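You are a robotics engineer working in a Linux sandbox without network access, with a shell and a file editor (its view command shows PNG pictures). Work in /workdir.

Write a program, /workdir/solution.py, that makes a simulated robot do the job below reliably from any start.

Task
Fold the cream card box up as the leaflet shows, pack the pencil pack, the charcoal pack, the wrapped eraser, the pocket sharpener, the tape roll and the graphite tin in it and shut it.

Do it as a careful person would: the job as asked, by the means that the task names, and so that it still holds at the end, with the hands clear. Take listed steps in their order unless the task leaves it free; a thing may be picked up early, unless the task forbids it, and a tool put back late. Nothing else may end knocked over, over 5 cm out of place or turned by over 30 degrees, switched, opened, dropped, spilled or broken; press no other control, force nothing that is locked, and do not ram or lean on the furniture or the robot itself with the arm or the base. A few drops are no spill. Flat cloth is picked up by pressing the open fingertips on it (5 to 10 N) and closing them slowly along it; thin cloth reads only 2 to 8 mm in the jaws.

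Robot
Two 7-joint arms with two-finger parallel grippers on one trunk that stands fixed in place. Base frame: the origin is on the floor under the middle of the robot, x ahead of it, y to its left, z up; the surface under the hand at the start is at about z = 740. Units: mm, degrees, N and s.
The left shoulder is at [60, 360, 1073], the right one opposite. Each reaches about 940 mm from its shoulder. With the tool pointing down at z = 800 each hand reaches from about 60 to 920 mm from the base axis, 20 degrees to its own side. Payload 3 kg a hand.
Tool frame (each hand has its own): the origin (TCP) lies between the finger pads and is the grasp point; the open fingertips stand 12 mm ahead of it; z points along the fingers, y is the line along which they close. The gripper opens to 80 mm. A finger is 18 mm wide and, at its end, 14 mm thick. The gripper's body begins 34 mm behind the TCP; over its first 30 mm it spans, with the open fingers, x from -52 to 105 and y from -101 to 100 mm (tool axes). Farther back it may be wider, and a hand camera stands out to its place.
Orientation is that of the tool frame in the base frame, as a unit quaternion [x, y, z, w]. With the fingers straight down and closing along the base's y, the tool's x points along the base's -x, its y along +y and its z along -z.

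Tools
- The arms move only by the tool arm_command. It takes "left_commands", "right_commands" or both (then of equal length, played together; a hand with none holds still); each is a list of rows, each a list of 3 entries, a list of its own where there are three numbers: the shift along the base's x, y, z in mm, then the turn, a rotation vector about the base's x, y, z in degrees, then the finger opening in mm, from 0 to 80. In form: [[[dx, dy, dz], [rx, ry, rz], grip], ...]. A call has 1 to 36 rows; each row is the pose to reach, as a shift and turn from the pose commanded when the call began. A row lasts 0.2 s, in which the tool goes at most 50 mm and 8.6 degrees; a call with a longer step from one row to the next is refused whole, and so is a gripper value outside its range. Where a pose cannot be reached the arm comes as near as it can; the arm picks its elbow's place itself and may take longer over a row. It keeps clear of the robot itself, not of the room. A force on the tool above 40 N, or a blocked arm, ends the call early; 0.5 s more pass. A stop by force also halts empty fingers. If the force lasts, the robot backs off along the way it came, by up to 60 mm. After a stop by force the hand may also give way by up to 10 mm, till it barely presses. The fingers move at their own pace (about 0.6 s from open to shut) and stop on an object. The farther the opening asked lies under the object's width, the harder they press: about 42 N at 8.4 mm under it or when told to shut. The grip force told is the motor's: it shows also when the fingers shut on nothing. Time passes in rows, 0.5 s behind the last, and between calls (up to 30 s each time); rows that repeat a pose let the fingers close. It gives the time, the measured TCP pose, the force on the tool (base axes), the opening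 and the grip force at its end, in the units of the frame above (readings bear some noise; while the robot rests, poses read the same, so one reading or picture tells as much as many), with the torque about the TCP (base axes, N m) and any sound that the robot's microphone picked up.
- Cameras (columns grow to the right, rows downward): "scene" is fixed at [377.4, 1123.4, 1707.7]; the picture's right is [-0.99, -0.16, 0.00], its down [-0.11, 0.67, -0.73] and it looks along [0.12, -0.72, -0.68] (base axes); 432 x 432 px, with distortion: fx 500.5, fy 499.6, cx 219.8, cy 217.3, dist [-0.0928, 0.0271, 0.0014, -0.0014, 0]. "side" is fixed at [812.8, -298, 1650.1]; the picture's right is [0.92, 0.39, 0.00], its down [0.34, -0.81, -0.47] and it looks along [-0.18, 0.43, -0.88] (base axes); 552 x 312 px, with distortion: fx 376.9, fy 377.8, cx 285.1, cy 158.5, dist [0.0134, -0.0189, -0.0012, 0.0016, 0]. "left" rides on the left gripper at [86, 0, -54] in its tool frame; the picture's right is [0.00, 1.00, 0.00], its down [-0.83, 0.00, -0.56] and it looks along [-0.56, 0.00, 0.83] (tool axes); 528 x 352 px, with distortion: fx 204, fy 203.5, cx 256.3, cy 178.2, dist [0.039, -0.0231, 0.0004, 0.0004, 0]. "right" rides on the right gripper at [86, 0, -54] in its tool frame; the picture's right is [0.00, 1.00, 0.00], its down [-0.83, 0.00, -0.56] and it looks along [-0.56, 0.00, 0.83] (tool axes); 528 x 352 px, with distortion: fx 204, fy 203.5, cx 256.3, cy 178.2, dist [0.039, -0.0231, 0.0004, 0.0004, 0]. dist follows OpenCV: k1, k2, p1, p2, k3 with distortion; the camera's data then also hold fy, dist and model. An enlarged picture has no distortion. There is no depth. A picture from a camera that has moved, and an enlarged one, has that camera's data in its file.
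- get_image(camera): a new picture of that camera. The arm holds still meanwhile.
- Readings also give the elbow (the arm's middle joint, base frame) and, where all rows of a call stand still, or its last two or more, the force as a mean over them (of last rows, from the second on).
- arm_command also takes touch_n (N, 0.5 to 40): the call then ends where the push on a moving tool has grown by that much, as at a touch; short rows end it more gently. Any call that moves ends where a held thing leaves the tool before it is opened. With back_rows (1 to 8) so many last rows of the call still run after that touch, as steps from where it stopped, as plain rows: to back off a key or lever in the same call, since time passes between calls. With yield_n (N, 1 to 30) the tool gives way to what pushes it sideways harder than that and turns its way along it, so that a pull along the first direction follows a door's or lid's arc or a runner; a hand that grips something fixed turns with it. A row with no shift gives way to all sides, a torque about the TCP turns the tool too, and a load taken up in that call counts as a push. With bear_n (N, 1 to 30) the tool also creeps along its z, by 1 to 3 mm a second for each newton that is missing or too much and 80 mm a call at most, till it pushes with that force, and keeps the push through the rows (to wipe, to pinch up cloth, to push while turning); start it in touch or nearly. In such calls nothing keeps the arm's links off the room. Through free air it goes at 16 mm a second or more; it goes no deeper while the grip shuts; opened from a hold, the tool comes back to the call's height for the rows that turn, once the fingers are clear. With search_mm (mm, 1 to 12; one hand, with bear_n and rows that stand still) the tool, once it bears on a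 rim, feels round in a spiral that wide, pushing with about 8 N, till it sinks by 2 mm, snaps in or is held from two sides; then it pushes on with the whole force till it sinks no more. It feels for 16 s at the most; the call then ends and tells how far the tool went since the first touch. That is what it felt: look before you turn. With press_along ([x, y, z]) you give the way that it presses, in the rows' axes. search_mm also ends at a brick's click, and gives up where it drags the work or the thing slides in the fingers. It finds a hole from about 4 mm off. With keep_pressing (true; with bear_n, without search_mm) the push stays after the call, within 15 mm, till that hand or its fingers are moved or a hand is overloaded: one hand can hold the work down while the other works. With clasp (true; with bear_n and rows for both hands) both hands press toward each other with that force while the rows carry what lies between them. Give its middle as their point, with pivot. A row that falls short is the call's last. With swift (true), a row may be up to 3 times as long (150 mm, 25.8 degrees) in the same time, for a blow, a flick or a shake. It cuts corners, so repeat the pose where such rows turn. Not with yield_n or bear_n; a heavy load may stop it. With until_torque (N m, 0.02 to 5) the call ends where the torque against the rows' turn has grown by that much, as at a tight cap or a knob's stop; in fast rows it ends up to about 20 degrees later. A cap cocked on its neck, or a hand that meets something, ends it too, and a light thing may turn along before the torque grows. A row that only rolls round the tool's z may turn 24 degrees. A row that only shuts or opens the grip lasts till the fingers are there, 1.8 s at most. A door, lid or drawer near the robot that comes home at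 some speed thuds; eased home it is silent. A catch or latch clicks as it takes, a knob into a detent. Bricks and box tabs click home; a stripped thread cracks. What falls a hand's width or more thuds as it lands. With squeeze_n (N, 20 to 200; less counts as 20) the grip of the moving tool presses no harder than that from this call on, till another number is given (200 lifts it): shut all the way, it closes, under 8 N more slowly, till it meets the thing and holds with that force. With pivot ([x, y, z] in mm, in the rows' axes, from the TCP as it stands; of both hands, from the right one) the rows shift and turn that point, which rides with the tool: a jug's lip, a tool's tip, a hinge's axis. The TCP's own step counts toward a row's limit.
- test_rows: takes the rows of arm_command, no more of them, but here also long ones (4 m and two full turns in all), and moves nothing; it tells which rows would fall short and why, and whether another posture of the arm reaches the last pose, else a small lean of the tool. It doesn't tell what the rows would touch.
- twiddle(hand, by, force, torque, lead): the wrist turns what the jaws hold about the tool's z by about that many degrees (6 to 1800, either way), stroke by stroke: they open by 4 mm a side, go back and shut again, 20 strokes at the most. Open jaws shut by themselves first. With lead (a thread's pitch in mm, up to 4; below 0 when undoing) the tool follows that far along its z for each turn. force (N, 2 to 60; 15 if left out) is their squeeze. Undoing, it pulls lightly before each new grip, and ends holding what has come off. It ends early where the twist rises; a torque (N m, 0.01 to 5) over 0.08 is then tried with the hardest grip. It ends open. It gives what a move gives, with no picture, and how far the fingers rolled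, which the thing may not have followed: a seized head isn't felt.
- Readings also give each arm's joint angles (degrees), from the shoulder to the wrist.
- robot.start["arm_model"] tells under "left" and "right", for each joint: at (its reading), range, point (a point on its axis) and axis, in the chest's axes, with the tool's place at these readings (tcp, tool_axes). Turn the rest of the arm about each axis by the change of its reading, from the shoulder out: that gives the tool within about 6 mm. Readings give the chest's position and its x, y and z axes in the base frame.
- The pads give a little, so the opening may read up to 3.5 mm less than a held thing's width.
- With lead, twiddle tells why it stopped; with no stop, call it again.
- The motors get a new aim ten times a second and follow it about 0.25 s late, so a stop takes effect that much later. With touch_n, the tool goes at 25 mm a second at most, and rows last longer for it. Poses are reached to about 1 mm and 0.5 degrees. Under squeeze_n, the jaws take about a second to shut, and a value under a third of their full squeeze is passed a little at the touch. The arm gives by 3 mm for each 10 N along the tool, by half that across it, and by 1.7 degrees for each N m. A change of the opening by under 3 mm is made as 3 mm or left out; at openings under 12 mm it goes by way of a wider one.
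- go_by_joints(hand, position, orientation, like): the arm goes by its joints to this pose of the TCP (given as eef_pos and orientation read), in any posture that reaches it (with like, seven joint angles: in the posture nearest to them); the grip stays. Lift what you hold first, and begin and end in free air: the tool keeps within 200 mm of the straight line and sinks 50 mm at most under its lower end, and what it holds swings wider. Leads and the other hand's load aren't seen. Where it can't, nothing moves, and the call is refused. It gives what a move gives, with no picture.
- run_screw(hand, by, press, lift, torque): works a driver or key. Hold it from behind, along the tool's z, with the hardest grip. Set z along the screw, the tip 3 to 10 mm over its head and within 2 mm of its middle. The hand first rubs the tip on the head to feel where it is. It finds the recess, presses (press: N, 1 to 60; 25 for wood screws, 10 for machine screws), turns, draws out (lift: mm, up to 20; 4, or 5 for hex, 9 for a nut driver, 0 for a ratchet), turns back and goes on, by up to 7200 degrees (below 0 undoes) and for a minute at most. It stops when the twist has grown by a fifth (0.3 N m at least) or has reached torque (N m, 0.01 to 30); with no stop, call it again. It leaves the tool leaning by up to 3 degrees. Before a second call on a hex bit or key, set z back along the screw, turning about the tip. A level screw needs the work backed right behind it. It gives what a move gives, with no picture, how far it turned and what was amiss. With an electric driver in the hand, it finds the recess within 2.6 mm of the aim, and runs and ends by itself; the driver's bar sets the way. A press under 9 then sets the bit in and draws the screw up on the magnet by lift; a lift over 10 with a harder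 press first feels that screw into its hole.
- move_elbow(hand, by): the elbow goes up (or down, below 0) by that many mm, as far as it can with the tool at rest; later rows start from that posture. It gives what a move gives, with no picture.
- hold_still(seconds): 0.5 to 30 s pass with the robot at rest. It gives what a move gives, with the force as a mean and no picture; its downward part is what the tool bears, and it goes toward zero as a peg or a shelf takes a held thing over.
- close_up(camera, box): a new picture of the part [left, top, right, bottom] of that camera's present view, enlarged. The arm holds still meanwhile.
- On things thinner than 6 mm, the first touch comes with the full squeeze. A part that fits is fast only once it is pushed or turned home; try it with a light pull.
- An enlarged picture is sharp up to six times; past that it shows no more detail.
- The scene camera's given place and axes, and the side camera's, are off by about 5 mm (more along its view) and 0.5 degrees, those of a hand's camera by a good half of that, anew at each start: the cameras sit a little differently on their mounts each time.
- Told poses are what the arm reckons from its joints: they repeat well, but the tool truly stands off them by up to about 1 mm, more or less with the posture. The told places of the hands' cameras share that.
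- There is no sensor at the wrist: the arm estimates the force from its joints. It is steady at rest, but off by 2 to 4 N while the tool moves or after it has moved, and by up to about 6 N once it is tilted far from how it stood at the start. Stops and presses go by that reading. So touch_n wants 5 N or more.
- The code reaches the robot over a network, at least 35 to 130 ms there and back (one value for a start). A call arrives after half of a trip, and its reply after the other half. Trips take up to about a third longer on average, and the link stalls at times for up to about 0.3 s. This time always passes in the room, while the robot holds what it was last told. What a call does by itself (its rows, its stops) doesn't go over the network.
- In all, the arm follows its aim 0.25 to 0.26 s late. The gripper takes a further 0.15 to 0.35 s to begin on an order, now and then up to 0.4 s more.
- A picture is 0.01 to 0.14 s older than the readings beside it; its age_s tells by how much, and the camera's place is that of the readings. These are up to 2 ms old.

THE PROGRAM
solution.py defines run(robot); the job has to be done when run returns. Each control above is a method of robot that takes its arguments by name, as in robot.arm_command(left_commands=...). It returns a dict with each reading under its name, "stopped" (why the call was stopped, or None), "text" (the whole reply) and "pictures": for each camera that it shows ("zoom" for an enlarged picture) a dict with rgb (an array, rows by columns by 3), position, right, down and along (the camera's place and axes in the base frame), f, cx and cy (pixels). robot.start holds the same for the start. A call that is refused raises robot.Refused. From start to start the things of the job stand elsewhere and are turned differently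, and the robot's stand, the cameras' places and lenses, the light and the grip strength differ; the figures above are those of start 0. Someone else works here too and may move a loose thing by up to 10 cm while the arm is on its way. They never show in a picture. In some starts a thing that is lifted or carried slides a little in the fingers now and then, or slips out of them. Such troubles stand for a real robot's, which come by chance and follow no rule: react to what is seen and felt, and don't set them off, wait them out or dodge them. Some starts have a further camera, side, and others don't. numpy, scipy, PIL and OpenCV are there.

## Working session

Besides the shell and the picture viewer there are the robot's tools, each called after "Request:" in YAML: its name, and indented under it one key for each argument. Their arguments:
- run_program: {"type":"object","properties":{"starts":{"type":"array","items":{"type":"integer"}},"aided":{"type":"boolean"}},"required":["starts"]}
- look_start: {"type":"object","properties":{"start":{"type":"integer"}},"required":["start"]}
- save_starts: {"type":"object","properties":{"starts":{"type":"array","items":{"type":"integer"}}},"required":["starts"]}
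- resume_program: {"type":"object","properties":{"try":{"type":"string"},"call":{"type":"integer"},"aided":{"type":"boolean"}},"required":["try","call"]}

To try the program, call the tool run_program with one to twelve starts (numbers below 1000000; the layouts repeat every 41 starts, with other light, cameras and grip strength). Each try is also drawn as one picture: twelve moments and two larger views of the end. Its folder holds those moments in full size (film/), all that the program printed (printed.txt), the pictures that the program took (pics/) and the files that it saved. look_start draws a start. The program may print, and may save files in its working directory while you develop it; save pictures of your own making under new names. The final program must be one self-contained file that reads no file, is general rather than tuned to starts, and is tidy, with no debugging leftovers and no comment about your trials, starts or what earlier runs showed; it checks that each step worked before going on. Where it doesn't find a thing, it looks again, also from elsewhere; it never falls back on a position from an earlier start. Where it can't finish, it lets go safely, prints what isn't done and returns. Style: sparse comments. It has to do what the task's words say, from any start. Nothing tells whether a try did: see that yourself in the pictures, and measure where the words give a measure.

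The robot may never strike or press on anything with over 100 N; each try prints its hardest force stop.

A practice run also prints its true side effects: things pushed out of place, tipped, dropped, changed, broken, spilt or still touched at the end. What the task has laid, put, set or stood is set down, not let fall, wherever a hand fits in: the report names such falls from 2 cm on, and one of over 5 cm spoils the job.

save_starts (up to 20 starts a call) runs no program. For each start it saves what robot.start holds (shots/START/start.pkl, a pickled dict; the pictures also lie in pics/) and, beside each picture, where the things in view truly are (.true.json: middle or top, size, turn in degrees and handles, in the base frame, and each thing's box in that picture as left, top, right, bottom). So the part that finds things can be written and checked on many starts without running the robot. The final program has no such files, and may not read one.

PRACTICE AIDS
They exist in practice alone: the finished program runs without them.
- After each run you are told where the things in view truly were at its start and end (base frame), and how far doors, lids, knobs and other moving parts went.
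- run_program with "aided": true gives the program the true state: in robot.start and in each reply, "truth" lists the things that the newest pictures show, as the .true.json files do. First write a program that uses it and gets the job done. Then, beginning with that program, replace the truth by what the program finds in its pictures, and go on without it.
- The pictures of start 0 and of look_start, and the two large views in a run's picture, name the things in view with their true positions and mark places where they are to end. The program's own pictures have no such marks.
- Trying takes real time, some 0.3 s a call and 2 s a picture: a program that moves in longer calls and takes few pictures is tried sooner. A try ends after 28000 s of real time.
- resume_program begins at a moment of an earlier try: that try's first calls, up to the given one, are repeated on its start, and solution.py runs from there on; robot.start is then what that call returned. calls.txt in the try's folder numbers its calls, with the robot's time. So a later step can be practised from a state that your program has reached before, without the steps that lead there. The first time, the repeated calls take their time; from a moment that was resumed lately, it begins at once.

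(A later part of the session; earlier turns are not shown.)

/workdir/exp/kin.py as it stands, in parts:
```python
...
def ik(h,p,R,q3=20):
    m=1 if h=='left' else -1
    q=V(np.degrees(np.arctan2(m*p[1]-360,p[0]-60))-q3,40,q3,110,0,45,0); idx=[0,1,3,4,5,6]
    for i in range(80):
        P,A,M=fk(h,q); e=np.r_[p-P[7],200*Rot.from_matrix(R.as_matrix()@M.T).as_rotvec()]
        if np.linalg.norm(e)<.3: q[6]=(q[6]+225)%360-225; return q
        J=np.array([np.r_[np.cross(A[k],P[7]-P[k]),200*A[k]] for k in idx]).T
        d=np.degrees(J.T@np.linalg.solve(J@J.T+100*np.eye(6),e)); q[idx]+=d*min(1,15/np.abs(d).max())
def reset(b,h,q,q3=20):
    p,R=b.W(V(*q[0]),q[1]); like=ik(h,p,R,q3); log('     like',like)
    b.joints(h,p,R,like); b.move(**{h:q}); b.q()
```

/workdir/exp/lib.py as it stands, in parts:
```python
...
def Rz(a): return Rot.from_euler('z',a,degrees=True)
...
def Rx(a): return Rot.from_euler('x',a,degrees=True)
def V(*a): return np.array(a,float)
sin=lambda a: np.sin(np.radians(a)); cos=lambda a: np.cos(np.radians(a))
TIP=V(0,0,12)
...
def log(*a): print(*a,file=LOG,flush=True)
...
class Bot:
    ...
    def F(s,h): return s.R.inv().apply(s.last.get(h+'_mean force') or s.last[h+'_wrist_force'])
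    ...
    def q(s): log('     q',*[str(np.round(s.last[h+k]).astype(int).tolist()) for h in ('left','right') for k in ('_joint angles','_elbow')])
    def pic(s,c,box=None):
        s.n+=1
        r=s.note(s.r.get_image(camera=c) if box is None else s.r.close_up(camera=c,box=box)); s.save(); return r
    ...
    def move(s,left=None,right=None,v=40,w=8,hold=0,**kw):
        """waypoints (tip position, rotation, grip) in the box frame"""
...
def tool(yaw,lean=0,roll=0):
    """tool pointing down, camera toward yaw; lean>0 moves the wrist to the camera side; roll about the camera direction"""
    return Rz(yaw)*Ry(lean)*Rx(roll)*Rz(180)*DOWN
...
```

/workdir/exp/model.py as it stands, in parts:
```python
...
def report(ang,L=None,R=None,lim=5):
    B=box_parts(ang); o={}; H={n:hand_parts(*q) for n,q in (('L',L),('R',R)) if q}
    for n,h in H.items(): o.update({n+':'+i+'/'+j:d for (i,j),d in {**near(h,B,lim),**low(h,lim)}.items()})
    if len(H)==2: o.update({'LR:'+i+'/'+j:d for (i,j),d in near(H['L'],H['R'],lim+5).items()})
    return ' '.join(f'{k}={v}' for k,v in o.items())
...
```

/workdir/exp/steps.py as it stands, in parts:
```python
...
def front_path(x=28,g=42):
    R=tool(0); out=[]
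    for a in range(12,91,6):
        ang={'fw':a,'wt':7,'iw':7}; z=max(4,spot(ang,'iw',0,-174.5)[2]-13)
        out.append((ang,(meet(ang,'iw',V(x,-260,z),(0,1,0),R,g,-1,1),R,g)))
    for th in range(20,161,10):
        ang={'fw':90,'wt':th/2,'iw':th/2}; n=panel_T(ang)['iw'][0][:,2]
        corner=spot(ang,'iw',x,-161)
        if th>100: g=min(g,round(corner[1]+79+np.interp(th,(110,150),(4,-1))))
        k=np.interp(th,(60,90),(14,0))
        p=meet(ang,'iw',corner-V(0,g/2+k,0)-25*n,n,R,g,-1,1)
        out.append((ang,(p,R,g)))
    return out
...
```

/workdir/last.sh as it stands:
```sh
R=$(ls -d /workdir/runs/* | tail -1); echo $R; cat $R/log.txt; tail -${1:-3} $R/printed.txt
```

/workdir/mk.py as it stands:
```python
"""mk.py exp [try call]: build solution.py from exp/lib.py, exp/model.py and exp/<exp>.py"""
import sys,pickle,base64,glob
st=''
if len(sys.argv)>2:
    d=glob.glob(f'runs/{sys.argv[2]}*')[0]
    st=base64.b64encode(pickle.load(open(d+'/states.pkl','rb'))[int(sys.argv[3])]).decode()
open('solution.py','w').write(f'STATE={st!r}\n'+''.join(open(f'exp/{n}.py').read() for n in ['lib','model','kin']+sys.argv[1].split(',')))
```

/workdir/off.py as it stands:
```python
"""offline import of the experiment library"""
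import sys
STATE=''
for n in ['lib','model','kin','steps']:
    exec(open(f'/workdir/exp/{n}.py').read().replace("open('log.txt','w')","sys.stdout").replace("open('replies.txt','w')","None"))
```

Request:
resume_program:
  try: "025_start2"
  call: 106
  aided: true

```text
start 2: the program crashed; ended at 224 s after 0 calls; force stops 0; side effects: none; picture: runs/029_start2/film.png
truly, at the start (base frame, mm): cream card box middle [540.0, 159.0, 741.0], turned -94.0 degrees; pencil pack middle [459.0, -186.0, 753.0], turned 105.0 degrees; cream card box inside top [542.0, 159.0, 743.0], turned -94.0 degrees; charcoal pack middle [521.0, -179.0, 753.0], turned 105.0 degrees; wrapped eraser middle [590.0, -200.0, 753.0], turned 105.0 degrees; pocket sharpener middle [565.0, -108.0, 755.0], turned 105.0 degrees; tape roll middle [652.0, -184.0, 754.0], turned 105.0 degrees; graphite tin middle [627.0, -91.0, 754.0], turned 105.0 degrees; cream card box back wall middle [640.0, 152.0, 741.0], turned to -0.0 degrees (shut 90.0, open 0.0); goods tray middle [551.0, -161.0, 746.0], turned 105.0 degrees; cream card box lid middle [735.0, 147.0, 741.0], turned to 0.0 degrees (shut 90.0, open 0.0); cream card box left back ear middle [647.0, 277.0, 741.0], turned to 0.0 degrees (shut 90.0, open 0.0); cream card box right back ear middle [632.0, 28.0, 741.0], turned to 0.0 degrees (shut 90.0, open 0.0); cream card box left side middle [548.0, 284.0, 741.0], turned to 0.0 degrees (shut 90.0, open 0.0); cream card box right side middle [532.0, 34.0, 741.0], turned to 0.0 degrees (shut 90.0, open 0.0); cream card box left lid wing middle [745.0, 261.0, 741.0], turned to 0.0 degrees (shut 90.0, open 0.0)
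truly, at the end (base frame, mm): cream card box middle [540.0, 157.0, 742.0], turned -93.0 degrees; pencil pack middle [459.0, -186.0, 753.0], turned 105.0 degrees; cream card box inside top [542.0, 156.0, 743.0], turned -93.0 degrees; charcoal pack middle [521.0, -179.0, 753.0], turned 105.0 degrees; wrapped eraser middle [590.0, -200.0, 753.0], turned 105.0 degrees; pocket sharpener middle [565.0, -108.0, 755.0], turned 105.0 degrees; tape roll middle [652.0, -184.0, 754.0], turned 105.0 degrees; graphite tin middle [627.0, -91.0, 754.0], turned 105.0 degrees; cream card box left side middle [546.0, 265.0, 764.0], turned to 71.9 degrees (shut 90.0, open 0.0); cream card box left front ear middle [467.0, 242.0, 773.0], turned to 81.3 degrees (shut 90.0, open 0.0); cream card box left back ear middle [622.0, 236.0, 772.0], turned to 81.5 degrees (shut 90.0, open 0.0); cream card box right side middle [535.0, 48.0, 764.0], turned to 71.1 degrees (shut 90.0, open 0.0); cream card box right back ear middle [613.0, 68.0, 772.0], turned to 81.6 degrees (shut 90.0, open 0.0); cream card box right front ear middle [459.0, 79.0, 773.0], turned to 81.7 degrees (shut 90.0, open 0.0); cream card box front wall middle [440.0, 162.0, 742.0], turned to 0.1 degrees (shut 90.0, open 0.0); cream card box back wall middle [640.0, 151.0, 742.0], turned to -0.0 degrees (shut 90.0, open 0.0)
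truly, parts that move: cream card box back wall turns from 90 (shut) to 0 (open) degrees: -0 at the start, -0 to -0 on the way, -0 at the end; cream card box lid turns from 90 (shut) to 0 (open) degrees: 0 at the start, 0 to 0 on the way, 0 at the end; cream card box left back ear turns from 90 (shut) to 0 (open) degrees: 0 at the start, 0 to 81.5 on the way, 81.5 at the end; cream card box right back ear turns from 90 (shut) to 0 (open) degrees: 0 at the start, 0 to 81.6 on the way, 81.6 at the end; cream card box left side turns from 90 (shut) to 0 (open) degrees: 0 at the start, 0 to 71.9 on the way, 71.9 at the end; cream card box right side turns from 90 (shut) to 0 (open) degrees: 0 at the start, 0 to 71.1 on the way, 71.1 at the end; cream card box left lid wing turns from 90 (shut) to 0 (open) degrees: 0 at the start, 0 to 0 on the way, 0 at the end; cream card box left front ear turns from 90 (shut) to 0 (open) degrees: 81.3 at the start, 81.3 to 81.3 on the way, 81.3 at the end
, in _run_module_as_main
  File "<frozen runpy>", line 88, in _run_code
          ~~~~~~~~~~~~~~^^^^^^^^^^^^^^^
  File "<frozen runpy>", line 294, in run_path
  File "<frozen runpy>", line 98, in _run_module_code
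  File "<frozen runpy>", line 88, in _run_code
  File "solution.py", line 174, in <module>
    AM={"left": {"at": [16.12, 11.33, 3.41, 112.77, -0.84, 55.89, 19.96], "range": [[-164.0, 164.0], [-99.0, 99.0], [-164.0, 164.0], [6.0, 174.0], [-164.0, 164.0], [-33.0, 179.0], [-209.0, 119.0]], "point": [[60.0, 360.0, 0.0], [60.0, 360.0, 0.0], [119.7, 342.8, 309.8], [195.9, 315.6, 293.7], [538.7, 192.6, 146.8], [538.7, 192.6, 146.8], [621.5, 162.6, 39.9]], "axis": [[0.0, 0.0, -1.0], [0.2777, 0.9607, 0.0], [-0.1888, 0.0546, -0.9805], [0.3332, 0.9428, -0.0117], [-0.7787, 0.2822, 0.5603], [0.341, 0.9401, 0.0004], [-0.0006, -0.0002, 1.0]], "slides": [false, false, false, false, false, false, false], "tcp": [621.6, 162.6, -60.1], "tool_axes": [[-1.0, -0.0004, -0.0006], [-0.0004, 1.0, 0.0002], [0.0006, 0.0002, -1.0]]}, "right": {"at": [7.65, -17.67, 6.57, 151.02, 2.72, 46.66, 12.0], "range": [[-164.0, 164.0], [-99.0, 99.0], [-164.0, 164.0], [6.0, 174.0], [-164.0, 164.0], [-33.0, 179.0], [-209.0, 119.0]], "point": [[60.0, -360.0, 0.0], [60.0, -360.0, 0.0], [-35.0, -372.8, 301.1], [41.1, -353.0, 326.0], [368.4, -279.3, 121.8], [368.4, -279.3, 121.8], [454.3, -261.0, 14.7]], "axis": [[0.0, 0.0, 1.0], [-0.1331, 0.9911, 0.0], [-0.3008, -0.0404, 0.9528], [-0.2402, 0.9701, -0.0347], [0.7102, 0.1513, -0.6875], [-0.2086, 0.978, -0.0003], [-0.0015, -0.0006, -1.0]], "slides": [false, false, false, false, false, false, false], "tcp": [454.2, -261.0, -85.3], "tool_axes": [[-1.0, -0.0007, 0.0015], [-0.0007, 1.0, -0.0006], [-0.0015, -0.0006, -1.0]]}}
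                                                                                                                                                                                                                                                                                                                                                                                                                                                                                                                                                                             ^^^^^
NameError: name 'false' is not defined. Did you mean: 'False'?
```

```bash
cd /workdir && sh last.sh
```

```text
/workdir/runs/029_start2
    AM={"left": {"at": [16.12, 11.33, 3.41, 112.77, -0.84, 55.89, 19.96], "range": [[-164.0, 164.0], [-99.0, 99.0], [-164.0, 164.0], [6.0, 174.0], [-164.0, 164.0], [-33.0, 179.0], [-209.0, 119.0]], "point": [[60.0, 360.0, 0.0], [60.0, 360.0, 0.0], [119.7, 342.8, 309.8], [195.9, 315.6, 293.7], [538.7, 192.6, 146.8], [538.7, 192.6, 146.8], [621.5, 162.6, 39.9]], "axis": [[0.0, 0.0, -1.0], [0.2777, 0.9607, 0.0], [-0.1888, 0.0546, -0.9805], [0.3332, 0.9428, -0.0117], [-0.7787, 0.2822, 0.5603], [0.341, 0.9401, 0.0004], [-0.0006, -0.0002, 1.0]], "slides": [false, false, false, false, false, false, false], "tcp": [621.6, 162.6, -60.1], "tool_axes": [[-1.0, -0.0004, -0.0006], [-0.0004, 1.0, 0.0002], [0.0006, 0.0002, -1.0]]}, "right": {"at": [7.65, -17.67, 6.57, 151.02, 2.72, 46.66, 12.0], "range": [[-164.0, 164.0], [-99.0, 99.0], [-164.0, 164.0], [6.0, 174.0], [-164.0, 164.0], [-33.0, 179.0], [-209.0, 119.0]], "point": [[60.0, -360.0, 0.0], [60.0, -360.0, 0.0], [-35.0, -372.8, 301.1], [41.1, -353.0, 326.0], [368.4, -279.3, 121.8], [368.4, -279.3, 121.8], [454.3, -261.0, 14.7]], "axis": [[0.0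, 0.0, 1.0], [-0.1331, 0.9911, 0.0], [-0.3008, -0.0404, 0.9528], [-0.2402, 0.9701, -0.0347], [0.7102, 0.1513, -0.6875], [-0.2086, 0.978, -0.0003], [-0.0015, -0.0006, -1.0]], "slides": [false, false, false, false, false, false, false], "tcp": [454.2, -261.0, -85.3], "tool_axes": [[-1.0, -0.0007, 0.0015], [-0.0007, 1.0, -0.0006], [-0.0015, -0.0006, -1.0]]}}
                                                                                                                                                                                                                                                                                                                                                                                                                                                                                                                                                                             ^^^^^
NameError: name 'false' is not defined. Did you mean: 'False'?
```

```bash
cd /workdir && sed -i '1s/false/False/g' exp/kin.py && python3 mk.py steps,e6 025 106; python3 -c "
from off import *
o=V(580,250,740)
for h,p,R,q3 in (('left',(-34,85,150),Rx(3)*tool(180),15),('right',(0,-150,150),tool(0),20)):
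    R=Rz(-15)*R; print(ik(h,o+Rz(-15).apply(p)-R.apply(TIP),R,q3))
"; sed -i 's/tail -${1:-3} $R\/printed.txt/tail -${1:-3} $R\/printed.txt | cut -c1-300/' last.sh
```

```text
[-12.5   9.   15.  135.8  -9.1  35.2  -5.3]
[  26.6   33.6   20.    98.7  -14.3   50.2 -112.3]
```

Request:
resume_program:
  try: "025_start2"
  call: 106
  aided: true

```text
start 2: the program ran to its end; ended at 321 s after 46 calls; force stops 0; side effects: none; picture: runs/030_start2/film.png
truly, at the start (base frame, mm): cream card box middle [540.0, 159.0, 741.0], turned -94.0 degrees; pencil pack middle [459.0, -186.0, 753.0], turned 105.0 degrees; cream card box inside top [542.0, 159.0, 743.0], turned -94.0 degrees; charcoal pack middle [521.0, -179.0, 753.0], turned 105.0 degrees; wrapped eraser middle [590.0, -200.0, 753.0], turned 105.0 degrees; pocket sharpener middle [565.0, -108.0, 755.0], turned 105.0 degrees; tape roll middle [652.0, -184.0, 754.0], turned 105.0 degrees; graphite tin middle [627.0, -91.0, 754.0], turned 105.0 degrees; cream card box back wall middle [640.0, 152.0, 741.0], turned to -0.0 degrees (shut 90.0, open 0.0); goods tray middle [551.0, -161.0, 746.0], turned 105.0 degrees; cream card box lid middle [735.0, 147.0, 741.0], turned to 0.0 degrees (shut 90.0, open 0.0); cream card box left back ear middle [647.0, 277.0, 741.0], turned to 0.0 degrees (shut 90.0, open 0.0); cream card box right back ear middle [632.0, 28.0, 741.0], turned to 0.0 degrees (shut 90.0, open 0.0); cream card box left side middle [548.0, 284.0, 741.0], turned to 0.0 degrees (shut 90.0, open 0.0); cream card box right side middle [532.0, 34.0, 741.0], turned to 0.0 degrees (shut 90.0, open 0.0); cream card box left lid wing middle [745.0, 261.0, 741.0], turned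 to 0.0 degrees (shut 90.0, open 0.0)
truly, at the end (base frame, mm): cream card box middle [580.0, 249.0, 742.0], turned -15.0 degrees; pencil pack middle [459.0, -186.0, 753.0], turned 105.0 degrees; cream card box inside top [580.0, 250.0, 743.0], turned -15.0 degrees; charcoal pack middle [521.0, -179.0, 753.0], turned 105.0 degrees; wrapped eraser middle [590.0, -200.0, 753.0], turned 105.0 degrees; pocket sharpener middle [565.0, -108.0, 755.0], turned 105.0 degrees; tape roll middle [652.0, -184.0, 754.0], turned 105.0 degrees; graphite tin middle [627.0, -91.0, 754.0], turned 105.0 degrees; cream card box right front ear middle [639.0, 153.0, 773.0], turned to 81.2 degrees (shut 90.0, open 0.0); cream card box left front ear middle [481.0, 195.0, 773.0], turned to 81.2 degrees (shut 90.0, open 0.0); cream card box right back ear middle [681.0, 302.0, 772.0], turned to 81.1 degrees (shut 90.0, open 0.0); cream card box left back ear middle [518.0, 345.0, 772.0], turned to 81.4 degrees (shut 90.0, open 0.0); cream card box wall top middle [547.0, 126.0, 745.0], turned to 0.7 degrees (shut 90.0, open 0.0); cream card box inner wall middle [540.0, 101.0, 748.0], turned to -0.2 degrees (shut 90.0, open 0.0); cream card box front wall middle [554.0, 152.0, 743.0], turned to 4.3 degrees (shut 90.0, open 0.0); cream card box back wall middle [605.0, 346.0, 742.0], turned to -0.0 degrees (shut 90.0, open 0.0)
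truly, parts that move: cream card box back wall turns from 90 (shut) to 0 (open) degrees: -0 at the start, -0 to -0 on the way, -0 at the end; cream card box lid turns from 90 (shut) to 0 (open) degrees: 0 at the start, 0 to 0 on the way, -0 at the end; cream card box left back ear turns from 90 (shut) to 0 (open) degrees: 0 at the start, 0 to 81.5 on the way, 81.4 at the end; cream card box right back ear turns from 90 (shut) to 0 (open) degrees: 0 at the start, 0 to 81.6 on the way, 81.1 at the end; cream card box left side turns from 90 (shut) to 0 (open) degrees: 0 at the start, 0 to 79.8 on the way, 71.9 at the end; cream card box right side turns from 90 (shut) to 0 (open) degrees: 0 at the start, 0 to 71.1 on the way, 70.8 at the end; cream card box left lid wing turns from 90 (shut) to 0 (open) degrees: 0 at the start, 0 to 0.2 on the way, 0.2 at the end; cream card box left front ear turns from 90 (shut) to 0 (open) degrees: 81.3 at the start, 81.2 to 81.3 on the way, 81.2 at the end
```

```bash
cd /workdir && sh last.sh
```

```text
/workdir/runs/030_start2
109 held       L[-106.2    0.2   28.1][1.1 0.7 2.8] R[250.4 -60.1 200.2][-0.4  0.9 -1. ] box[0. 0. 1.]0/0 Ls=79.8 LB=81.4 LF=81.3 Lw=0.2
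110 slid       L[-106.1   -0.4   28. ][ 1.2 -0.7  3.9] R[345.4 -95.2 200.3][-0.5  1.1 -1.2] box[ 0.1 -2.   2. ]-1/0 Ls=79.6 LB=81.4 LF=81.3 Lw=0.2
     q [-24, 30, 21, 130, -1, 23, -188] [278, 426, 1307] [27, 0, 7, 138, 0, 42, 7] [128, -315, 1389]
111 slid       L[-106.     0.2   28.2][0.3 0.5 4.6] R[ -21.3 -357.6  200.2][ 2.3  1.7 -0.6] box[0. 0. 2.]-0/0 Ls=79.7 LB=81.4 LF=81.2 Lw=0.2
     q [12, 20, 5, 154, 30, -4, -118] [239, 314, 1342] [27, 0, 7, 138, 0, 42, 7] [128, -315, 1389]
113 free       L[-124.4   -0.8  125.3][ 0.9  0.  -1.8] R[ -21.1 -357.6  200.1][1.3 1.2 0.2] box[0. 0. 2.]-0/0 Ls=71.9 LF=81.2 LB=81.4
     like [-12.5   9.   15.  135.8  -9.1  35.2  -5.3]
     q [-10, 9, 13, 136, -9, 35, -6] [190, 365, 1373] [27, 0, 7, 138, 0, 42, 7] [128, -315, 1389]
     like [  26.6   33.6   20.    98.7  -14.3   50.2 -112.3]
     q [-10, 9, 13, 136, -9, 35, -6] [190, 365, 1373] [25, 34, 22, 98, -16, 51, -111] [264, -230, 1292]
122 press      L[-33.8  84.8   3.5][-2.6  3.7 28.2] R[  -0.1 -150.5  150.5][ 0.4  0.7 -1.5] box[0. 0. 1.]-0/0 LB=81.4 Ls=71.9 RB=81.2 Lw=0.2
124 table      L[-33.8  84.6   3.5][-2.4  3.6 28.2] R[  -0.3 -138.7    1.5][ 0.5 -0.1  1.1] box[0. 0. 1.]-0/0 LB=81.4 LF=81.2 RF=81.3 Ls=71.9
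     err [-0.3 -0.3 -0.2]
125 pre        L[-33.8  84.7   3.5][-2.1  3.8 27.9] R[   0.6 -135.4    0.9][-0.5 -8.9  1.6] box[0. 0. 1.]-0/0 LB=81.4 RF=81.3 LF=81.2 Ls=71.9
     err [-0.8 -0.2 -0.3] -3.8
126 pre        L[-33.7  84.9   3.5][-2.   4.2 27.8] R[   1.  -135.1    0.9][ -0.  -12.1   2.3] box[0. 0. 1.]-0/0 LB=81.4 RF=81.3 LF=81.2 Ls=71.9
     err [-0.8 -0.2 -0.3] -5.0
127 lifted     L[-33.8  85.2   3.6][-2.6  3.8 28.6] R[  -0.1 -111.1   56.6][ 0.4  0.1 -0.6] box[1.  0.3 1. ]-0/0 LB=81.4 fw=0.9 LF=81.2 RF=81.3 Ls=71.9
     err [-0.3 -0.3 -0.2]
128 rel        L[-33.7  85.1   3.6][-2.7  3.8 28.4] R[  -0.3 -144.6   99.7][ 0.6  0.7 -1.7] box[1.  0.3 1. ]-0/0 LB=81.4 Ls=71.9 fw=0.9 RB=81.1
130 table      L[-33.5  84.9   3.6][-2.2  3.5 28.5] R[  -0.1 -138.4    1.5][0.1 0.9 0.6] box[1.  0.3 1. ]-0/0 fw=0.9 LB=81.4 LF=81.2 RF=81.3 Ls=71.9
     err [-0.3 -0.3 -0.2]
131 pre        L[-33.5  85.    3.7][-2.   3.8 28.2] R[   0.4 -135.     1.1][ -1.7 -12.4   1.8] box[1.  0.3 1. ]-0/0 wt=0.4 fw=0.4 LB=81.4 LF=81.2 RF=81.3 Ls=71.9
     err [-0.7 -0.2 -0.3] -4.4
132 lifted     L[-33.4  85.3   3.7][-1.9  4.2 28.3] R[   0.8 -113.9   57.6][-0.3 -7.5  1. ] box[1.  0.3 1. ]-0/0 iw=13.8 wt=15.2 LB=81.4 fw=22.5 LF=81.2 RF=81.3 Ls=71.9
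     err [-0.7 -0.3 -0.3]
133 rel        L[-33.3  85.2   3.7][-1.4  3.9 27.7] R[  -0.1 -145.7   99.8][ 0.9  0.9 -3.3] box[1.  0.3 1. ]-0/0 LB=81.4 iw=-0.2 wt=0.7 Ls=71.9 fw=4.2 RB=81.1
134 low        L[-33.3  85.1   3.7][-1.5  3.4 28.2] R[  28.  -220.5    8.1][ 0.1  0.4 -0.7] box[1.  0.3 1. ]-0/0 LB=81.4 iw=-0.2 wt=0.7 Ls=71.9 RB=81.1 fw=4.2
     q [-8, 31, 8, 133, -17, 17, 0] [290, 381, 1304] [23, 43, 16, 107, -20, 32, -114] [304, -233, 1249]
135 24/14      L[-33.2  85.    3.7][-1.7  3.3 28.9] R[  27.4 -202.1   37.7][-0.   1.3 -1.3] box[1.  0.3 1. ]-0/0 LB=81.4 iw=-0.2 wt=0.7 Ls=71.9 fw=4.2 RB=81.1
136 42/14      L[-33.2  85.    3.7][-1.5  3.1 28.3] R[  27.7 -182.9   60.9][ 1.2 -1.4 -1.5] box[1.  0.3 1. ]-0/0 LB=81.4 iw=-0.2 wt=0.7 fw=4.2 Ls=71.9 RB=81.1
137 60/14      L[-33.2  85.    3.7][-1.3  3.1 28.5] R[  27.7 -156.3   78. ][ 0.3 -0.3 -1.7] box[1.  0.3 1. ]-0/0 LB=81.4 iw=-0.2 wt=0.7 fw=4.2 RF=81.2 Ls=71.9
138 78/14      L[-33.2  84.9   3.7][-1.3  2.8 28.8] R[  27.8 -126.2   86.1][-0.9 -1.1  0.1] box[ 1.2 -0.7  1. ]-0/0 LB=81.4 wt=0.7 RF=81.2 iw=-0.2 fw=4.2 Ls=71.9
139 90/20      L[-33.2  84.8   3.7][-1.   2.6 28.1] R[  28.2 -100.8   84.5][ 0.3  0.5 -1.2] box[ 1.2 -0.7  1. ]-0/0 LB=81.4 RF=81.2 fw=4.2 wt=0.7 iw=-0.2 Ls=71.9
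140 90/50      L[-33.2  84.8   3.7][-1.2  2.7 28.5] R[ 27.9 -85.6  74.9][0.1 0.9 0.3] box[ 1.2 -0.7  1. ]-0/0 LB=81.4 RF=81.2 fw=4.2 wt=0.7 iw=-0.2 Ls=71.9
141 90/80      L[-33.1  84.7   3.7][-0.9  2.7 28.1] R[ 28.1 -68.8  60.9][ 0.   0.7 -0.4] box[ 1.2 -0.7  1. ]-0/0 LB=81.4 RF=81.2 fw=4.2 wt=0.7 iw=-0.2 Ls=71.9 LF=81.2
142 90/110     L[-33.   84.7   3.7][-1.   2.6 28.2] R[ 27.8 -63.5  42.5][0.  1.1 0.1] box[ 1.2 -0.7  1. ]-0/0 LB=81.4 RF=81.2 fw=4.2 wt=0.7 iw=-0.2 Rs=70.8 LF=81.2
143 90/140     L[-33.   84.7   3.7][-0.7  2.4 28.3] R[ 27.7 -66.3  27.5][0.6 1.3 0.9] box[ 1.2 -0.7  1. ]-0/0 LB=81.4 RF=81.2 fw=4.2 wt=0.7 iw=-0.2 Rs=70.8 LF=81.2
144 90/160     L[-33.   84.6   3.7][-1.1  2.7 28.3] R[ 28.2 -69.6  21.6][0.3 1.2 0.4] box[ 1.2 -0.7  1. ]-0/0 fw=4.2 LB=81.4 RF=81.2 wt=0.7 iw=-0.2 Rs=70.8 LF=81.2
145 14         L[-33.   84.6   3.7][-0.8  2.4 28.2] R[ 28.  -73.8  21.9][-0.3  2.1 -1.1] box[ 1.2 -0.7  1. ]-0/0 fw=4.2 LB=81.4 RF=81.2 wt=0.7 iw=-0.2 LF=81.2 Rs=70.8
146 shut       L[-33.   84.6   3.7][-0.9  2.3 28.2] R[ 27.7 -74.   22.2][-0.3  2.2 -0.9] box[ 1.2 -0.7  1. ]-0/0 fw=4.2 LB=81.4 RF=81.2 wt=0.7 iw=-0.2 LF=81.2 Rs=70.8
0.0
147 open       L[-33.   84.5   3.7][-0.8  2.2 28.1] R[ 27.8 -73.8  21.5][ 0.5  1.9 -0.2] box[ 1.2 -0.7  1. ]-0/0 fw=4.2 LB=81.4 RF=81.2 wt=0.7 iw=-0.2 LF=81.2 Rs=70.8
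148 up         L[-34.   84.9 150.4][-0.6 -1.2  0.2] R[ 28.  -73.8 150.2][ 0.4 -0.2 -0.5] box[ 0.3 -1.   2. ]-0/0 LB=81.4 RF=81.2 fw=4.3 wt=0.7 LF=81.2 RB=81.1 Rs=70.8
152 end        L[ -0.3 120.2 200.3][ 0.3 -1.8 -0.3] R[  -0.  -120.5  200.2][ 2.2  0.5 -0.9] box[ 0.3 -1.   2. ]-0/0 RF=81.2 LF=81.2 RB=81.1 LB=81.4 wt=0.7 iw=-0.2 fw=4.3
```

```bash
cd /workdir && cat > exp/e7.py <<'E'
def lift2(b,h,hinge,u,L,Rg,pre,top,t=2.5,shrink=1.5):
    tilt=Rot.from_rotvec(np.cross(V(0,0,1),u)*t,degrees=True); R=tilt*Rg
    P=lambda r,z:(V(*hinge)+u*r+V(0,0,z)-tilt.apply(u*40),R,80)
    b.move(**{h:P(L+8,12)},hold=2); f0=b.F(h)
    b.move(**{h:[P(L+6,2),P(L+3,-1)]},v=4,hold=2); b.st('table')
    r=L-pre/2.6
    for i in range(3):
        b.move(**{h:P(r,-1)},v=2,hold=2); f=(b.F(h)-f0)@u; b.st('pre')
        if f>pre-1.5: break
        r-=(pre-f)/2.5
    A=lambda a:P((r-shrink*min(1,a/30))*cos(a),-1+(r+1)*sin(a))
    for aa in ((2,4,6),(9,12),(15,18),(22,26,30),(35,40,45),(50,55,top)):
        b.move(**{h:[A(a) for a in aa]},v=10,hold=0); b.st(f'a{aa[-1]}')
    b.move(**{h:[P(L*cos(top)+40,L*sin(top)*.8),P(L+5,L*sin(top)*.6),P(L+10,L*sin(top)+20)]},v=15); b.st('rel')
def run(robot):
    b=Bot(robot)
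    lift2(b,'right',(0,-76.5,0),V(0,-1,0),98,tool(0),12,60)
    if b.now.get('fw',0)<10: lift2(b,'right',(0,-76.5,0),V(0,-1,0),98,tool(0),12,60)
    P=front_path()[1:]
    b.move(right=[((28,-220,110),tool(0),42),((28,-220,15),)],v=25,hold=1); b.st('low'); b.q()
    for i in range(0,len(P),3):
        b.move(right=[q for a,q in P[i:i+3]],v=5,hold=1); a=P[i:i+3][-1][0]; b.st(f"{a['fw']}/{a['wt']*2:.0f}")
    b.move(right=((28,-73.2,21),None,14),v=3,hold=3); b.st('14')
    b.move(right=(None,None,0),hold=5); b.st('shut'); log(b.last['right_grip_width'])
    b.move(right=(None,None,40),hold=3); b.st('open')
    b.move(right=((28,-73,150),),left=((-34,85,150),),v=25); b.st('up')
    b.move(left=((0,120,200),tool(90),80),right=((0,-120,200),tool(270),80)); b.pic('left'); b.pic('right'); b.pic('scene'); b.st('end')
E
python3 mk.py steps,e7 030 122
```

```text
(no output)
```

Request:
resume_program:
  try: "030_start2"
  call: 122
  aided: true

```text
start 2: the program crashed; ended at 307 s after 30 calls; force stops 1, the hardest at 44 N; side effects: set box inner is still touched; set box lid is still touched; picture: runs/031_start2/film.png
truly, at the start (base frame, mm): cream card box middle [540.0, 159.0, 741.0], turned -94.0 degrees; pencil pack middle [459.0, -186.0, 753.0], turned 105.0 degrees; cream card box inside top [542.0, 159.0, 743.0], turned -94.0 degrees; charcoal pack middle [521.0, -179.0, 753.0], turned 105.0 degrees; wrapped eraser middle [590.0, -200.0, 753.0], turned 105.0 degrees; pocket sharpener middle [565.0, -108.0, 755.0], turned 105.0 degrees; tape roll middle [652.0, -184.0, 754.0], turned 105.0 degrees; graphite tin middle [627.0, -91.0, 754.0], turned 105.0 degrees; cream card box back wall middle [640.0, 152.0, 741.0], turned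 to -0.0 degrees (shut 90.0, open 0.0); goods tray middle [551.0, -161.0, 746.0], turned 105.0 degrees; cream card box lid middle [735.0, 147.0, 741.0], turned to 0.0 degrees (shut 90.0, open 0.0); cream card box left back ear middle [647.0, 277.0, 741.0], turned to 0.0 degrees (shut 90.0, open 0.0); cream card box right back ear middle [632.0, 28.0, 741.0], turned to 0.0 degrees (shut 90.0, open 0.0); cream card box left side middle [548.0, 284.0, 741.0], turned to 0.0 degrees (shut 90.0, open 0.0); cream card box right side middle [532.0, 34.0, 741.0], turned to 0.0 degrees (shut 90.0, open 0.0); cream card box left lid wing middle [745.0, 261.0, 741.0], turned to 0.0 degrees (shut 90.0, open 0.0)
truly, at the end (base frame, mm): cream card box middle [584.0, 252.0, 741.0], turned -14.0 degrees; pencil pack middle [459.0, -186.0, 753.0], turned 105.0 degrees; cream card box inside top [584.0, 254.0, 743.0], turned -14.0 degrees; charcoal pack middle [521.0, -179.0, 753.0], turned 105.0 degrees; wrapped eraser middle [590.0, -200.0, 753.0], turned 105.0 degrees; pocket sharpener middle [565.0, -108.0, 755.0], turned 105.0 degrees; tape roll middle [652.0, -184.0, 754.0], turned 105.0 degrees; graphite tin middle [627.0, -91.0, 754.0], turned 105.0 degrees; cream card box wall top middle [568.0, 191.0, 789.0], turned to 44.9 degrees (shut 90.0, open 0.0); cream card box back wall middle [608.0, 350.0, 741.0], turned to -0.0 degrees (shut 90.0, open 0.0); cream card box inner wall middle [574.0, 215.0, 799.0], turned to 11.3 degrees (shut 90.0, open 0.0); cream card box left back ear middle [518.0, 349.0, 774.0], turned to 81.4 degrees (shut 90.0, open 0.0); cream card box front wall middle [566.0, 183.0, 765.0], turned to 102.7 degrees (shut 90.0, open 0.0); cream card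 box right front ear middle [660.0, 179.0, 772.0], turned to 134.0 degrees (shut 90.0, open 0.0); cream card box left side middle [476.0, 280.0, 763.0], turned to 65.4 degrees (shut 90.0, open 0.0); cream card box lid middle [632.0, 442.0, 741.0], turned to 0.0 degrees (shut 90.0, open 0.0)
truly, parts that move: cream card box back wall turns from 90 (shut) to 0 (open) degrees: -0 at the start, -0 to -0 on the way, -0 at the end; cream card box lid turns from 90 (shut) to 0 (open) degrees: 0 at the start, 0 to 0 on the way, 0 at the end; cream card box left back ear turns from 90 (shut) to 0 (open) degrees: 0 at the start, 0 to 81.5 on the way, 81.4 at the end; cream card box right back ear turns from 90 (shut) to 0 (open) degrees: 0 at the start, 0 to 81.6 on the way, 81.1 at the end; cream card box left side turns from 90 (shut) to 0 (open) degrees: 0 at the start, 0 to 79.8 on the way, 65.4 at the end; cream card box right side turns from 90 (shut) to 0 (open) degrees: 0 at the start, 0 to 71.1 on the way, 70.8 at the end; cream card box left lid wing turns from 90 (shut) to 0 (open) degrees: 0 at the start, 0 to 0.2 on the way, 0.2 at the end; cream card box left front ear turns from 90 (shut) to 0 (open) degrees: 81.3 at the start, 81.2 to 81.3 on the way, 81.2 at the end
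Traceback (most recent call last):
  File "solution.py", line 328, in run
    b.move(right=[q for a,q in P[i:i+3]],v=5,hold=1); a=P[i:i+3][-1][0]; b.st(f"{a['fw']}/{a['wt']*2:.0f}")
    ~~~~~~^^^^^^^^^^^^^^^^^^^^^^^^^^^^^^^^^^^^^^^^^^
  File "solution.py", line 90, in move
    if s.strict and not kw.get('touch_n'): s.st('halt'); s.q(); s.pic('scene'); raise SystemError('halt')
                                                                                ^^^^^^^^^^^^^^^^^^^^^^^^^
SystemError: halt
```

```bash
cd /workdir && sh last.sh
```

```text
/workdir/runs/031_start2
124 table      L[-34.1  84.7   3.7][-2.4  3.6 28.2] R[  -0.5 -137.6    1.7][ 0.6 -0.3  0.1] box[0. 0. 1.]-0/0 LB=81.4 LF=81.2 RF=81.3 Ls=71.9
125 pre        L[-34.1  84.8   3.7][-2.1  4.1 27.8] R[   0.7 -135.3    1.1][ -0.5 -12.7   3.1] box[0. 0. 1.]-0/0 LB=81.4 RF=81.3 LF=81.2 Ls=71.9
126 a6         L[-34.1  85.1   3.7][-2.   4.4 27.8] R[   1.2 -134.7    8.7][  1.  -10.7  -1.2] box[1.  0.3 1. ]-0/0 wt=1.8 iw=1.4 fw=2.9 LB=81.4 RF=81.3 LF=81.2 Ls=71.9
127 a12        L[-34.1  85.1   3.7][-2.5  4.3 28.3] R[   1.2 -132.5   20.2][  0.8 -12.7  -0.9] box[1.  0.3 1. ]-0/0 iw=6.5 wt=7.0 fw=4.5 LB=81.4 RF=81.3 LF=81.2 Ls=71.9
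128 a18        L[-34.   85.2   3.7][-2.1  4.3 27.9] R[   1.5 -129.4   29.6][  2.8 -11.5  -0.4] box[1.  0.3 1. ]-0/0 iw=9.8 wt=10.5 fw=7.1 LB=81.4 RF=81.3 LF=81.2 Ls=71.9
129 a30        L[-34.   85.2   3.7][-2.8  4.  28.7] R[  -0.4 -116.5   48.4][ 0.2  0.5 -1.5] box[1.  0.3 1. ]-0/0 LB=81.4 wt=-0.2 fw=0.7 LF=81.2 RF=81.3 Ls=71.9
130 a45        L[-34.   85.1   3.7][-2.2  3.9 28.4] R[  -0.3 -101.8   68.4][ 1.3 -1.6 -0.8] box[1.  0.3 1. ]-0/0 LB=81.4 fw=0.7 wt=-0.2 LF=81.2 RF=81.3 Ls=71.9
131 a60        L[-33.9  85.1   3.7][-1.9  3.7 27.9] R[ -0.4 -82.7  83.5][ 0.6 -0.3  0. ] box[1.  0.3 1. ]-0/0 LB=81.4 fw=0.7 LF=81.2 wt=-0.2 RF=81.3 Ls=71.9
132 rel        L[-33.9  85.    3.6][-2.5  3.8 28.5] R[   0.1 -145.1  106.8][ 0.2  0.4 -0.5] box[1.  0.3 1. ]-0/0 LB=81.4 Ls=71.9 wt=-0.2 RB=81.1 fw=0.7
134 table      L[-33.7  84.9   3.6][-2.3  3.5 28.6] R[  -0.2 -137.8    1.4][ 1.  -0.4  0.5] box[1.  0.3 1. ]-0/0 wt=-0.2 fw=0.7 LB=81.4 LF=81.2 RF=81.3 Ls=71.9
135 pre        L[-33.7  85.    3.7][-1.9  3.8 28.1] R[   0.7 -135.2    1. ][ -0.6 -14.    2.7] box[1.  0.3 1. ]-0/0 wt=0.3 fw=0.3 LB=81.4 LF=81.2 RF=81.3 Ls=71.9
136 a6         L[-33.7  85.2   3.7][-2.   4.2 28.1] R[   1.2 -134.6    8.3][ -0.1 -10.9  -1.8] box[1.  0.3 1. ]-0/0 wt=1.7 iw=1.2 fw=3.4 LB=81.4 LF=81.2 RF=81.3 Ls=71.9
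137 a12        L[-33.7  85.2   3.7][-1.9  4.4 28.1] R[   1.4 -132.5   19.4][  2.2 -11.5  -0.5] box[1.  0.3 1. ]-0/0 iw=5.7 wt=6.3 fw=5.5 LB=81.4 LF=81.2 RF=81.3 Ls=71.9
138 a18        L[-33.3  85.3   3.6][-1.   4.5 26.7] R[   1.4 -129.1   30. ][  1.6 -10.9   1.7] box[1.  0.3 1. ]-0/0 iw=9.1 wt=10.0 fw=8.4 LB=81.4 LF=81.2 RF=81.3 Ls=71.9
139 a30        L[-33.3  85.3   3.6][-1.9  4.6 28.3] R[   1.3 -119.3   48.6][ 1.3 -8.2  0.6] box[1.  0.3 1. ]-0/0 iw=13.9 wt=16.2 LB=81.4 fw=15.5 LF=81.2 RF=81.3 Ls=71.9
140 a45        L[-33.3  85.3   3.6][-2.   4.2 28.3] R[   0.9 -103.4   68.8][ 0.3 -4.8  1.4] box[1.  0.3 1. ]-0/0 iw=13.3 LB=81.4 wt=17.6 fw=30.8 LF=81.2 RF=81.3 Ls=71.9
141 a60        L[-33.3  85.3   3.6][-1.8  4.1 28.2] R[  0.  -83.7  83.4][ 1.2 -4.5 -1.5] box[1.  0.3 1. ]-0/0 iw=9.7 LB=81.4 wt=14.6 fw=49.3 LF=81.2 RF=81.3 Ls=71.9
142 rel        L[-33.2  85.2   3.6][-1.7  4.2 27.9] R[  -0.1 -144.7  106.2][ 1.3  1.1 -3.4] box[1.  0.3 1. ]-0/0 LB=81.4 iw=0.5 wt=4.1 Ls=71.9 fw=19.5 RB=81.1
143 low        L[-33.2  85.1   3.6][-1.4  3.6 28.1] R[  27.9 -220.4   15.3][-0.1  0.5  0.6] box[1.  0.3 1. ]-0/0 LB=81.4 iw=0.5 wt=4.1 Ls=71.9 RB=81.1 fw=19.5
     q [-8, 31, 8, 133, -17, 17, 0] [290, 381, 1304] [22, 42, 16, 107, -20, 33, -114] [302, -235, 1254]
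144 30/14      L[-33.1  85.    3.6][-1.5  3.8 28.4] R[  28.  -196.6   46.5][ 1.8 -0.9 -0.4] box[1.  0.3 1. ]-0/0 LB=81.4 iw=1.2 wt=5.3 fw=27.3 Ls=71.9 RB=81.1
145 48/14      L[-33.1  85.    3.6][-1.2  3.8 28.1] R[  27.9 -175.4   69.7][ 1.1 -6.9  3.3] box[1.  0.3 1. ]-0/0 LB=81.4 iw=7.0 wt=11.6 fw=39.6 Ls=71.9 RB=81.1
146 66/14      L[-33.1  85.    3.6][-1.4  3.8 28.3] R[  28.  -146.5   83.1][ 1.2 -2.9  1.1] box[1.  0.3 1. ]-0/0 LB=81.4 iw=9.0 wt=13.7 fw=58.2 RF=81.2 Ls=71.9
147 84/14      L[-33.1  85.    3.6][-1.3  3.6 28.3] R[  27.5 -115.8   86.8][-0.5 -3.5  2.1] box[1.  0.3 1. ]-0/0 iw=7.4 LB=81.4 wt=12.2 fw=79.5 RF=85.4 Ls=70.9
148 90/30      L[-33.1  85.    3.6][-1.3  3.6 28.2] R[ 28.4 -95.4  84. ][-0.6 -2.4  2.4] box[1.  0.3 1. ]-0/0 iw=6.7 LB=81.4 wt=11.6 fw=94.1 RF=101.3 Ls=70.7
149 90/60      L[-33.1  84.9   3.6][-1.2  3.5 28.3] R[ 28.2 -80.2  74.9][-0.1  0.2  7.8] box[1.  0.3 1. ]-0/0 iw=12.8 wt=25.4 LB=81.4 fw=97.5 RF=113.3 Ls=69.2
150 90/90      L[-33.   85.5   3. ][ 1.6  7.5 25.5] R[ 28.8 -64.9  62.1][ -4.6 -17.6  16.5] box[1.9 0.5 1. ]-0/0 wt=41.5 iw=9.1 LB=81.4 fw=103.7 RF=138.3 Ls=66.3
   >> stopped in row 6 (right hand): the force on the tool passed its limit at 44 N (the readings are from after the stop); the commanded pose is now the measured one
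151 halt       L[-32.3  88.    3.4][-0.1  2.4  6.1] R[ 30.4 -62.8  60.8][ 0.3 -3.8  3.9] box[3.3 3.  1. ]1/0 wt=44.9 iw=11.3 LB=81.4 fw=102.7 RF=134.0 Ls=65.3
     q [-10, 31, 10, 132, -16, 17, -2] [290, 388, 1303] [33, 58, 19, 71, -19, 52, -112] [306, -172, 1175]
    if s.strict and not kw.get('touch_n'): s.st('halt'); s.q(); s.pic('scene'); raise SystemError('halt')
                                                                                ^^^^^^^^^^^^^^^^^^^^^^^^^
SystemError: halt
```

```bash
cd /workdir
cat > exp/e7.py <<'E'
HB=(V(0,66,2.2),tool(90,4),30)
def run(robot):
    b=Bot(robot); X=50
    b.move(left=((-34,85,100),),v=25); b.move(left=((0,66,100),HB[1],30)); b.q()
    b.move(left=((0,66,25),),v=25,hold=1); f0=b.F('left')
    for z in (16,12,8,4,0,-4,-7):
        b.move(left=((0,66,z),),v=3,hold=2); b.st(f'z{z}')
    b.pic('right'); b.pic('scene')
    P=front_path(X)[1:]
    b.move(right=[((X,-220,110),tool(0),42),((X,-220,15),)],v=25,hold=1); b.st('low'); b.q()
    for i in range(0,len(P),2):
        b.move(right=[q for a,q in P[i:i+2]],v=5,hold=1); a=P[i:i+2][-1][0]; b.st(f"{a['fw']}/{a['wt']*2:.0f}")
    b.move(right=((X,-73.2,21),None,14),v=3,hold=3); b.st('14')
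    b.move(right=(None,None,0),hold=5); b.st('shut'); log(b.last['right_grip_width'])
    b.move(right=(None,None,40),hold=3); b.st('open')
    b.move(right=((X,-73,150),),left=((0,66,150),),v=25); b.st('up')
    b.move(left=((0,120,200),tool(90),80),right=((0,-120,200),tool(270),80)); b.pic('left'); b.pic('right'); b.pic('scene'); b.st('end')
E
python3 mk.py steps,e7 031 142; python3 -c "
from off import *
exec(open('exp/e7.py').read())
for a,q in front_path(50)[10:]:
    a={**a,'Ls':87,'Rs':87,'LF':88,'RF':88,'LB':81,'RB':81}
    print(a['fw'],a['wt']*2,q[0],q[2],report(a,(V(0,66,3.2),HB[1],30),q,4).replace('L:','\0').split('\0')[-1])
" | cut -c1-200
```

```text
72 14 [  50.  -136.    83.7] 42 f-/table=2.6 R:f-/iw=-1.2
78 14 [  50.  -125.7   85.3] 42 f-/table=2.6 R:f-/iw=-1.1
84 14 [  50.  -115.3   85.8] 42 f-/table=2.6 R:f-/iw=-1.1
90 14 [  50.  -104.9   85.3] 42 f-/table=2.6 R:f-/iw=-1.0
90 20.0 [  50.  -100.4   84. ] 42 f-/table=2.6 R:f-/iw=-1.0
90 30.0 [ 50.  -94.9  81.7] 42 f-/table=2.6 R:f-/iw=-1.0
90 40.0 [ 50.  -89.9  78.6] 42 f-/table=2.6 R:f-/iw=-1.0
90 50.0 [ 50.  -85.5  74.6] 42 f-/table=2.6 R:f-/iw=-1.0
90 60.0 [ 50.  -81.8  69.9] 42 f-/table=2.6 R:f-/iw=-1.0
90 70.0 [ 50.  -74.8  66.3] 42 f-/table=2.6 R:f-/iw=-1.0 LR:wrist/body=8.8
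90 80.0 [ 50.  -68.   60.8] 42 f-/table=2.6 R:f-/iw=-1.0 LR:body/body=8.9 LR:wrist/body=5.8
90 90.0 [ 50.  -62.1  53.4] 42 f-/table=2.6 R:f-/iw=-1.0 LR:body/body=3.0 LR:wrist/body=1.7 LR:wrist/pilot=4.4
90 100.0 [ 50.  -62.1  47.7] 42 f-/table=2.6 R:f-/iw=-1.0 LR:body/body=3.1 LR:wrist/body=1.8 LR:wrist/pilot=4.3
90 110.0 [ 50.  -62.6  42. ] 41 f-/table=2.6 R:f-/iw=-1.0 LR:body/body=3.6 LR:wrist/body=2.1 LR:wrist/pilot=4.4
90 120.0 [ 50.  -63.   36.7] 38 f-/table=2.6 R:f+/wt=3.6 R:f-/iw=-1.0 LR:body/body=3.9 LR:dummy/body=8.8 LR:wrist/body=2.4 LR:wrist/pilot=4.4
90 130.0 [ 50.  -63.7  31.7] 34 f-/table=2.6 R:f+/fw=2.9 R:f+/wt=2.8 R:f-/iw=-1.0 LR:body/body=4.6 LR:dummy/body=8.6 LR:wrist/body=2.6 LR:wrist/pilot=4.7
90 140.0 [ 50.  -65.2  27.4] 30 f-/table=2.6 R:f+/fw=2.4 R:f+/wt=2.7 R:f+/RF=3.6 R:f-/iw=-1.0 LR:body/body=6.1 LR:dummy/body=8.6 LR:wrist/body=3.3 LR:wrist/pilot=5.8
90 150.0 [ 50.  -66.4  23.7] 24 f-/table=2.6 R:f+/fw=0.6 R:f+/wt=1.7 R:f+/RF=1.8 R:f-/iw=-1.0 LR:body/body=7.4 LR:dummy/body=8.8 LR:wrist/body=4.5 LR:wrist/pilot=6.6
90 160.0 [ 50.  -69.1  20.8] 20 f-/table=2.6 R:f+/fw=1.3 R:f+/wt=2.7 R:f+/RF=2.5 R:f-/iw=-1.0 LR:wrist/body=6.6 LR:wrist/pilot=8.9
```

```bash
cd /workdir && python3 - <<'E'
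s=open('exp/steps.py').read()
s=s.replace("""        k=np.interp(th,(60,90),(14,0))
""","""        k=np.interp(th,(60,90),(14,0)); R=Rx(np.interp(th,(20,60,120,150),(0,6,6,0)))*tool(0)
""")
open('exp/steps.py','w').write(s)
E
sed -i 's/X=50/X=54/' exp/e7.py; python3 mk.py steps,e7 031 142; python3 -c "
from off import *
exec(open('exp/e7.py').read())
for a,q in front_path(54)[18:]:
    a={**a,'Ls':87,'Rs':87,'LF':88,'RF':88,'LB':81,'RB':81}
    print(a['fw'],a['wt']*2,q[0],q[2],report(a,(V(0,66,3.2),HB[1],30),q,4).replace('L:','\0').split('\0')[-1])
" | cut -c1-200
```

```text
90 60.0 [ 54.  -80.1  67.1] 42 f-/table=2.6 R:f-/iw=-1.0
90 70.0 [ 54.  -73.6  62.9] 42 f-/table=2.6 R:f-/iw=-1.0
90 80.0 [ 54.  -67.3  57.2] 42 f-/table=2.6 R:f-/iw=-1.0
90 90.0 [ 54.  -62.1  51.2] 42 f-/table=2.6 R:f-/iw=-1.0 LR:wrist/body=8.1
90 100.0 [ 54.  -62.5  45.6] 42 f-/table=2.6 R:f-/iw=-1.0
90 110.0 [ 54.  -63.2  40.2] 41 f-/table=2.6 R:f-/iw=-1.0
90 120.0 [ 54.  -63.8  35.2] 38 f-/table=2.6 R:f-/iw=-1.0
90 130.0 [ 54.  -64.3  31.1] 34 f-/table=2.6 R:f+/fw=3.4 R:f-/iw=-1.0
90 140.0 [ 54.  -65.5  27.2] 30 f-/table=2.6 R:f+/fw=2.7 R:f+/wt=4.0 R:f+/RF=3.8 R:f-/iw=-1.0 LR:wrist/body=7.3
90 150.0 [ 54.  -66.4  23.7] 24 f-/table=2.6 R:f+/fw=0.6 R:f+/wt=1.7 R:f+/RF=1.9 R:f-/iw=-1.0 LR:body/body=7.5 LR:wrist/body=6.9 LR:wrist/pilot=6.6
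90 160.0 [ 54.  -69.1  20.8] 20 f-/table=2.6 R:f+/fw=1.3 R:f+/wt=2.7 R:f+/RF=2.6 R:f-/iw=-1.0 LR:wrist/body=7.3 LR:wrist/pilot=8.9
```

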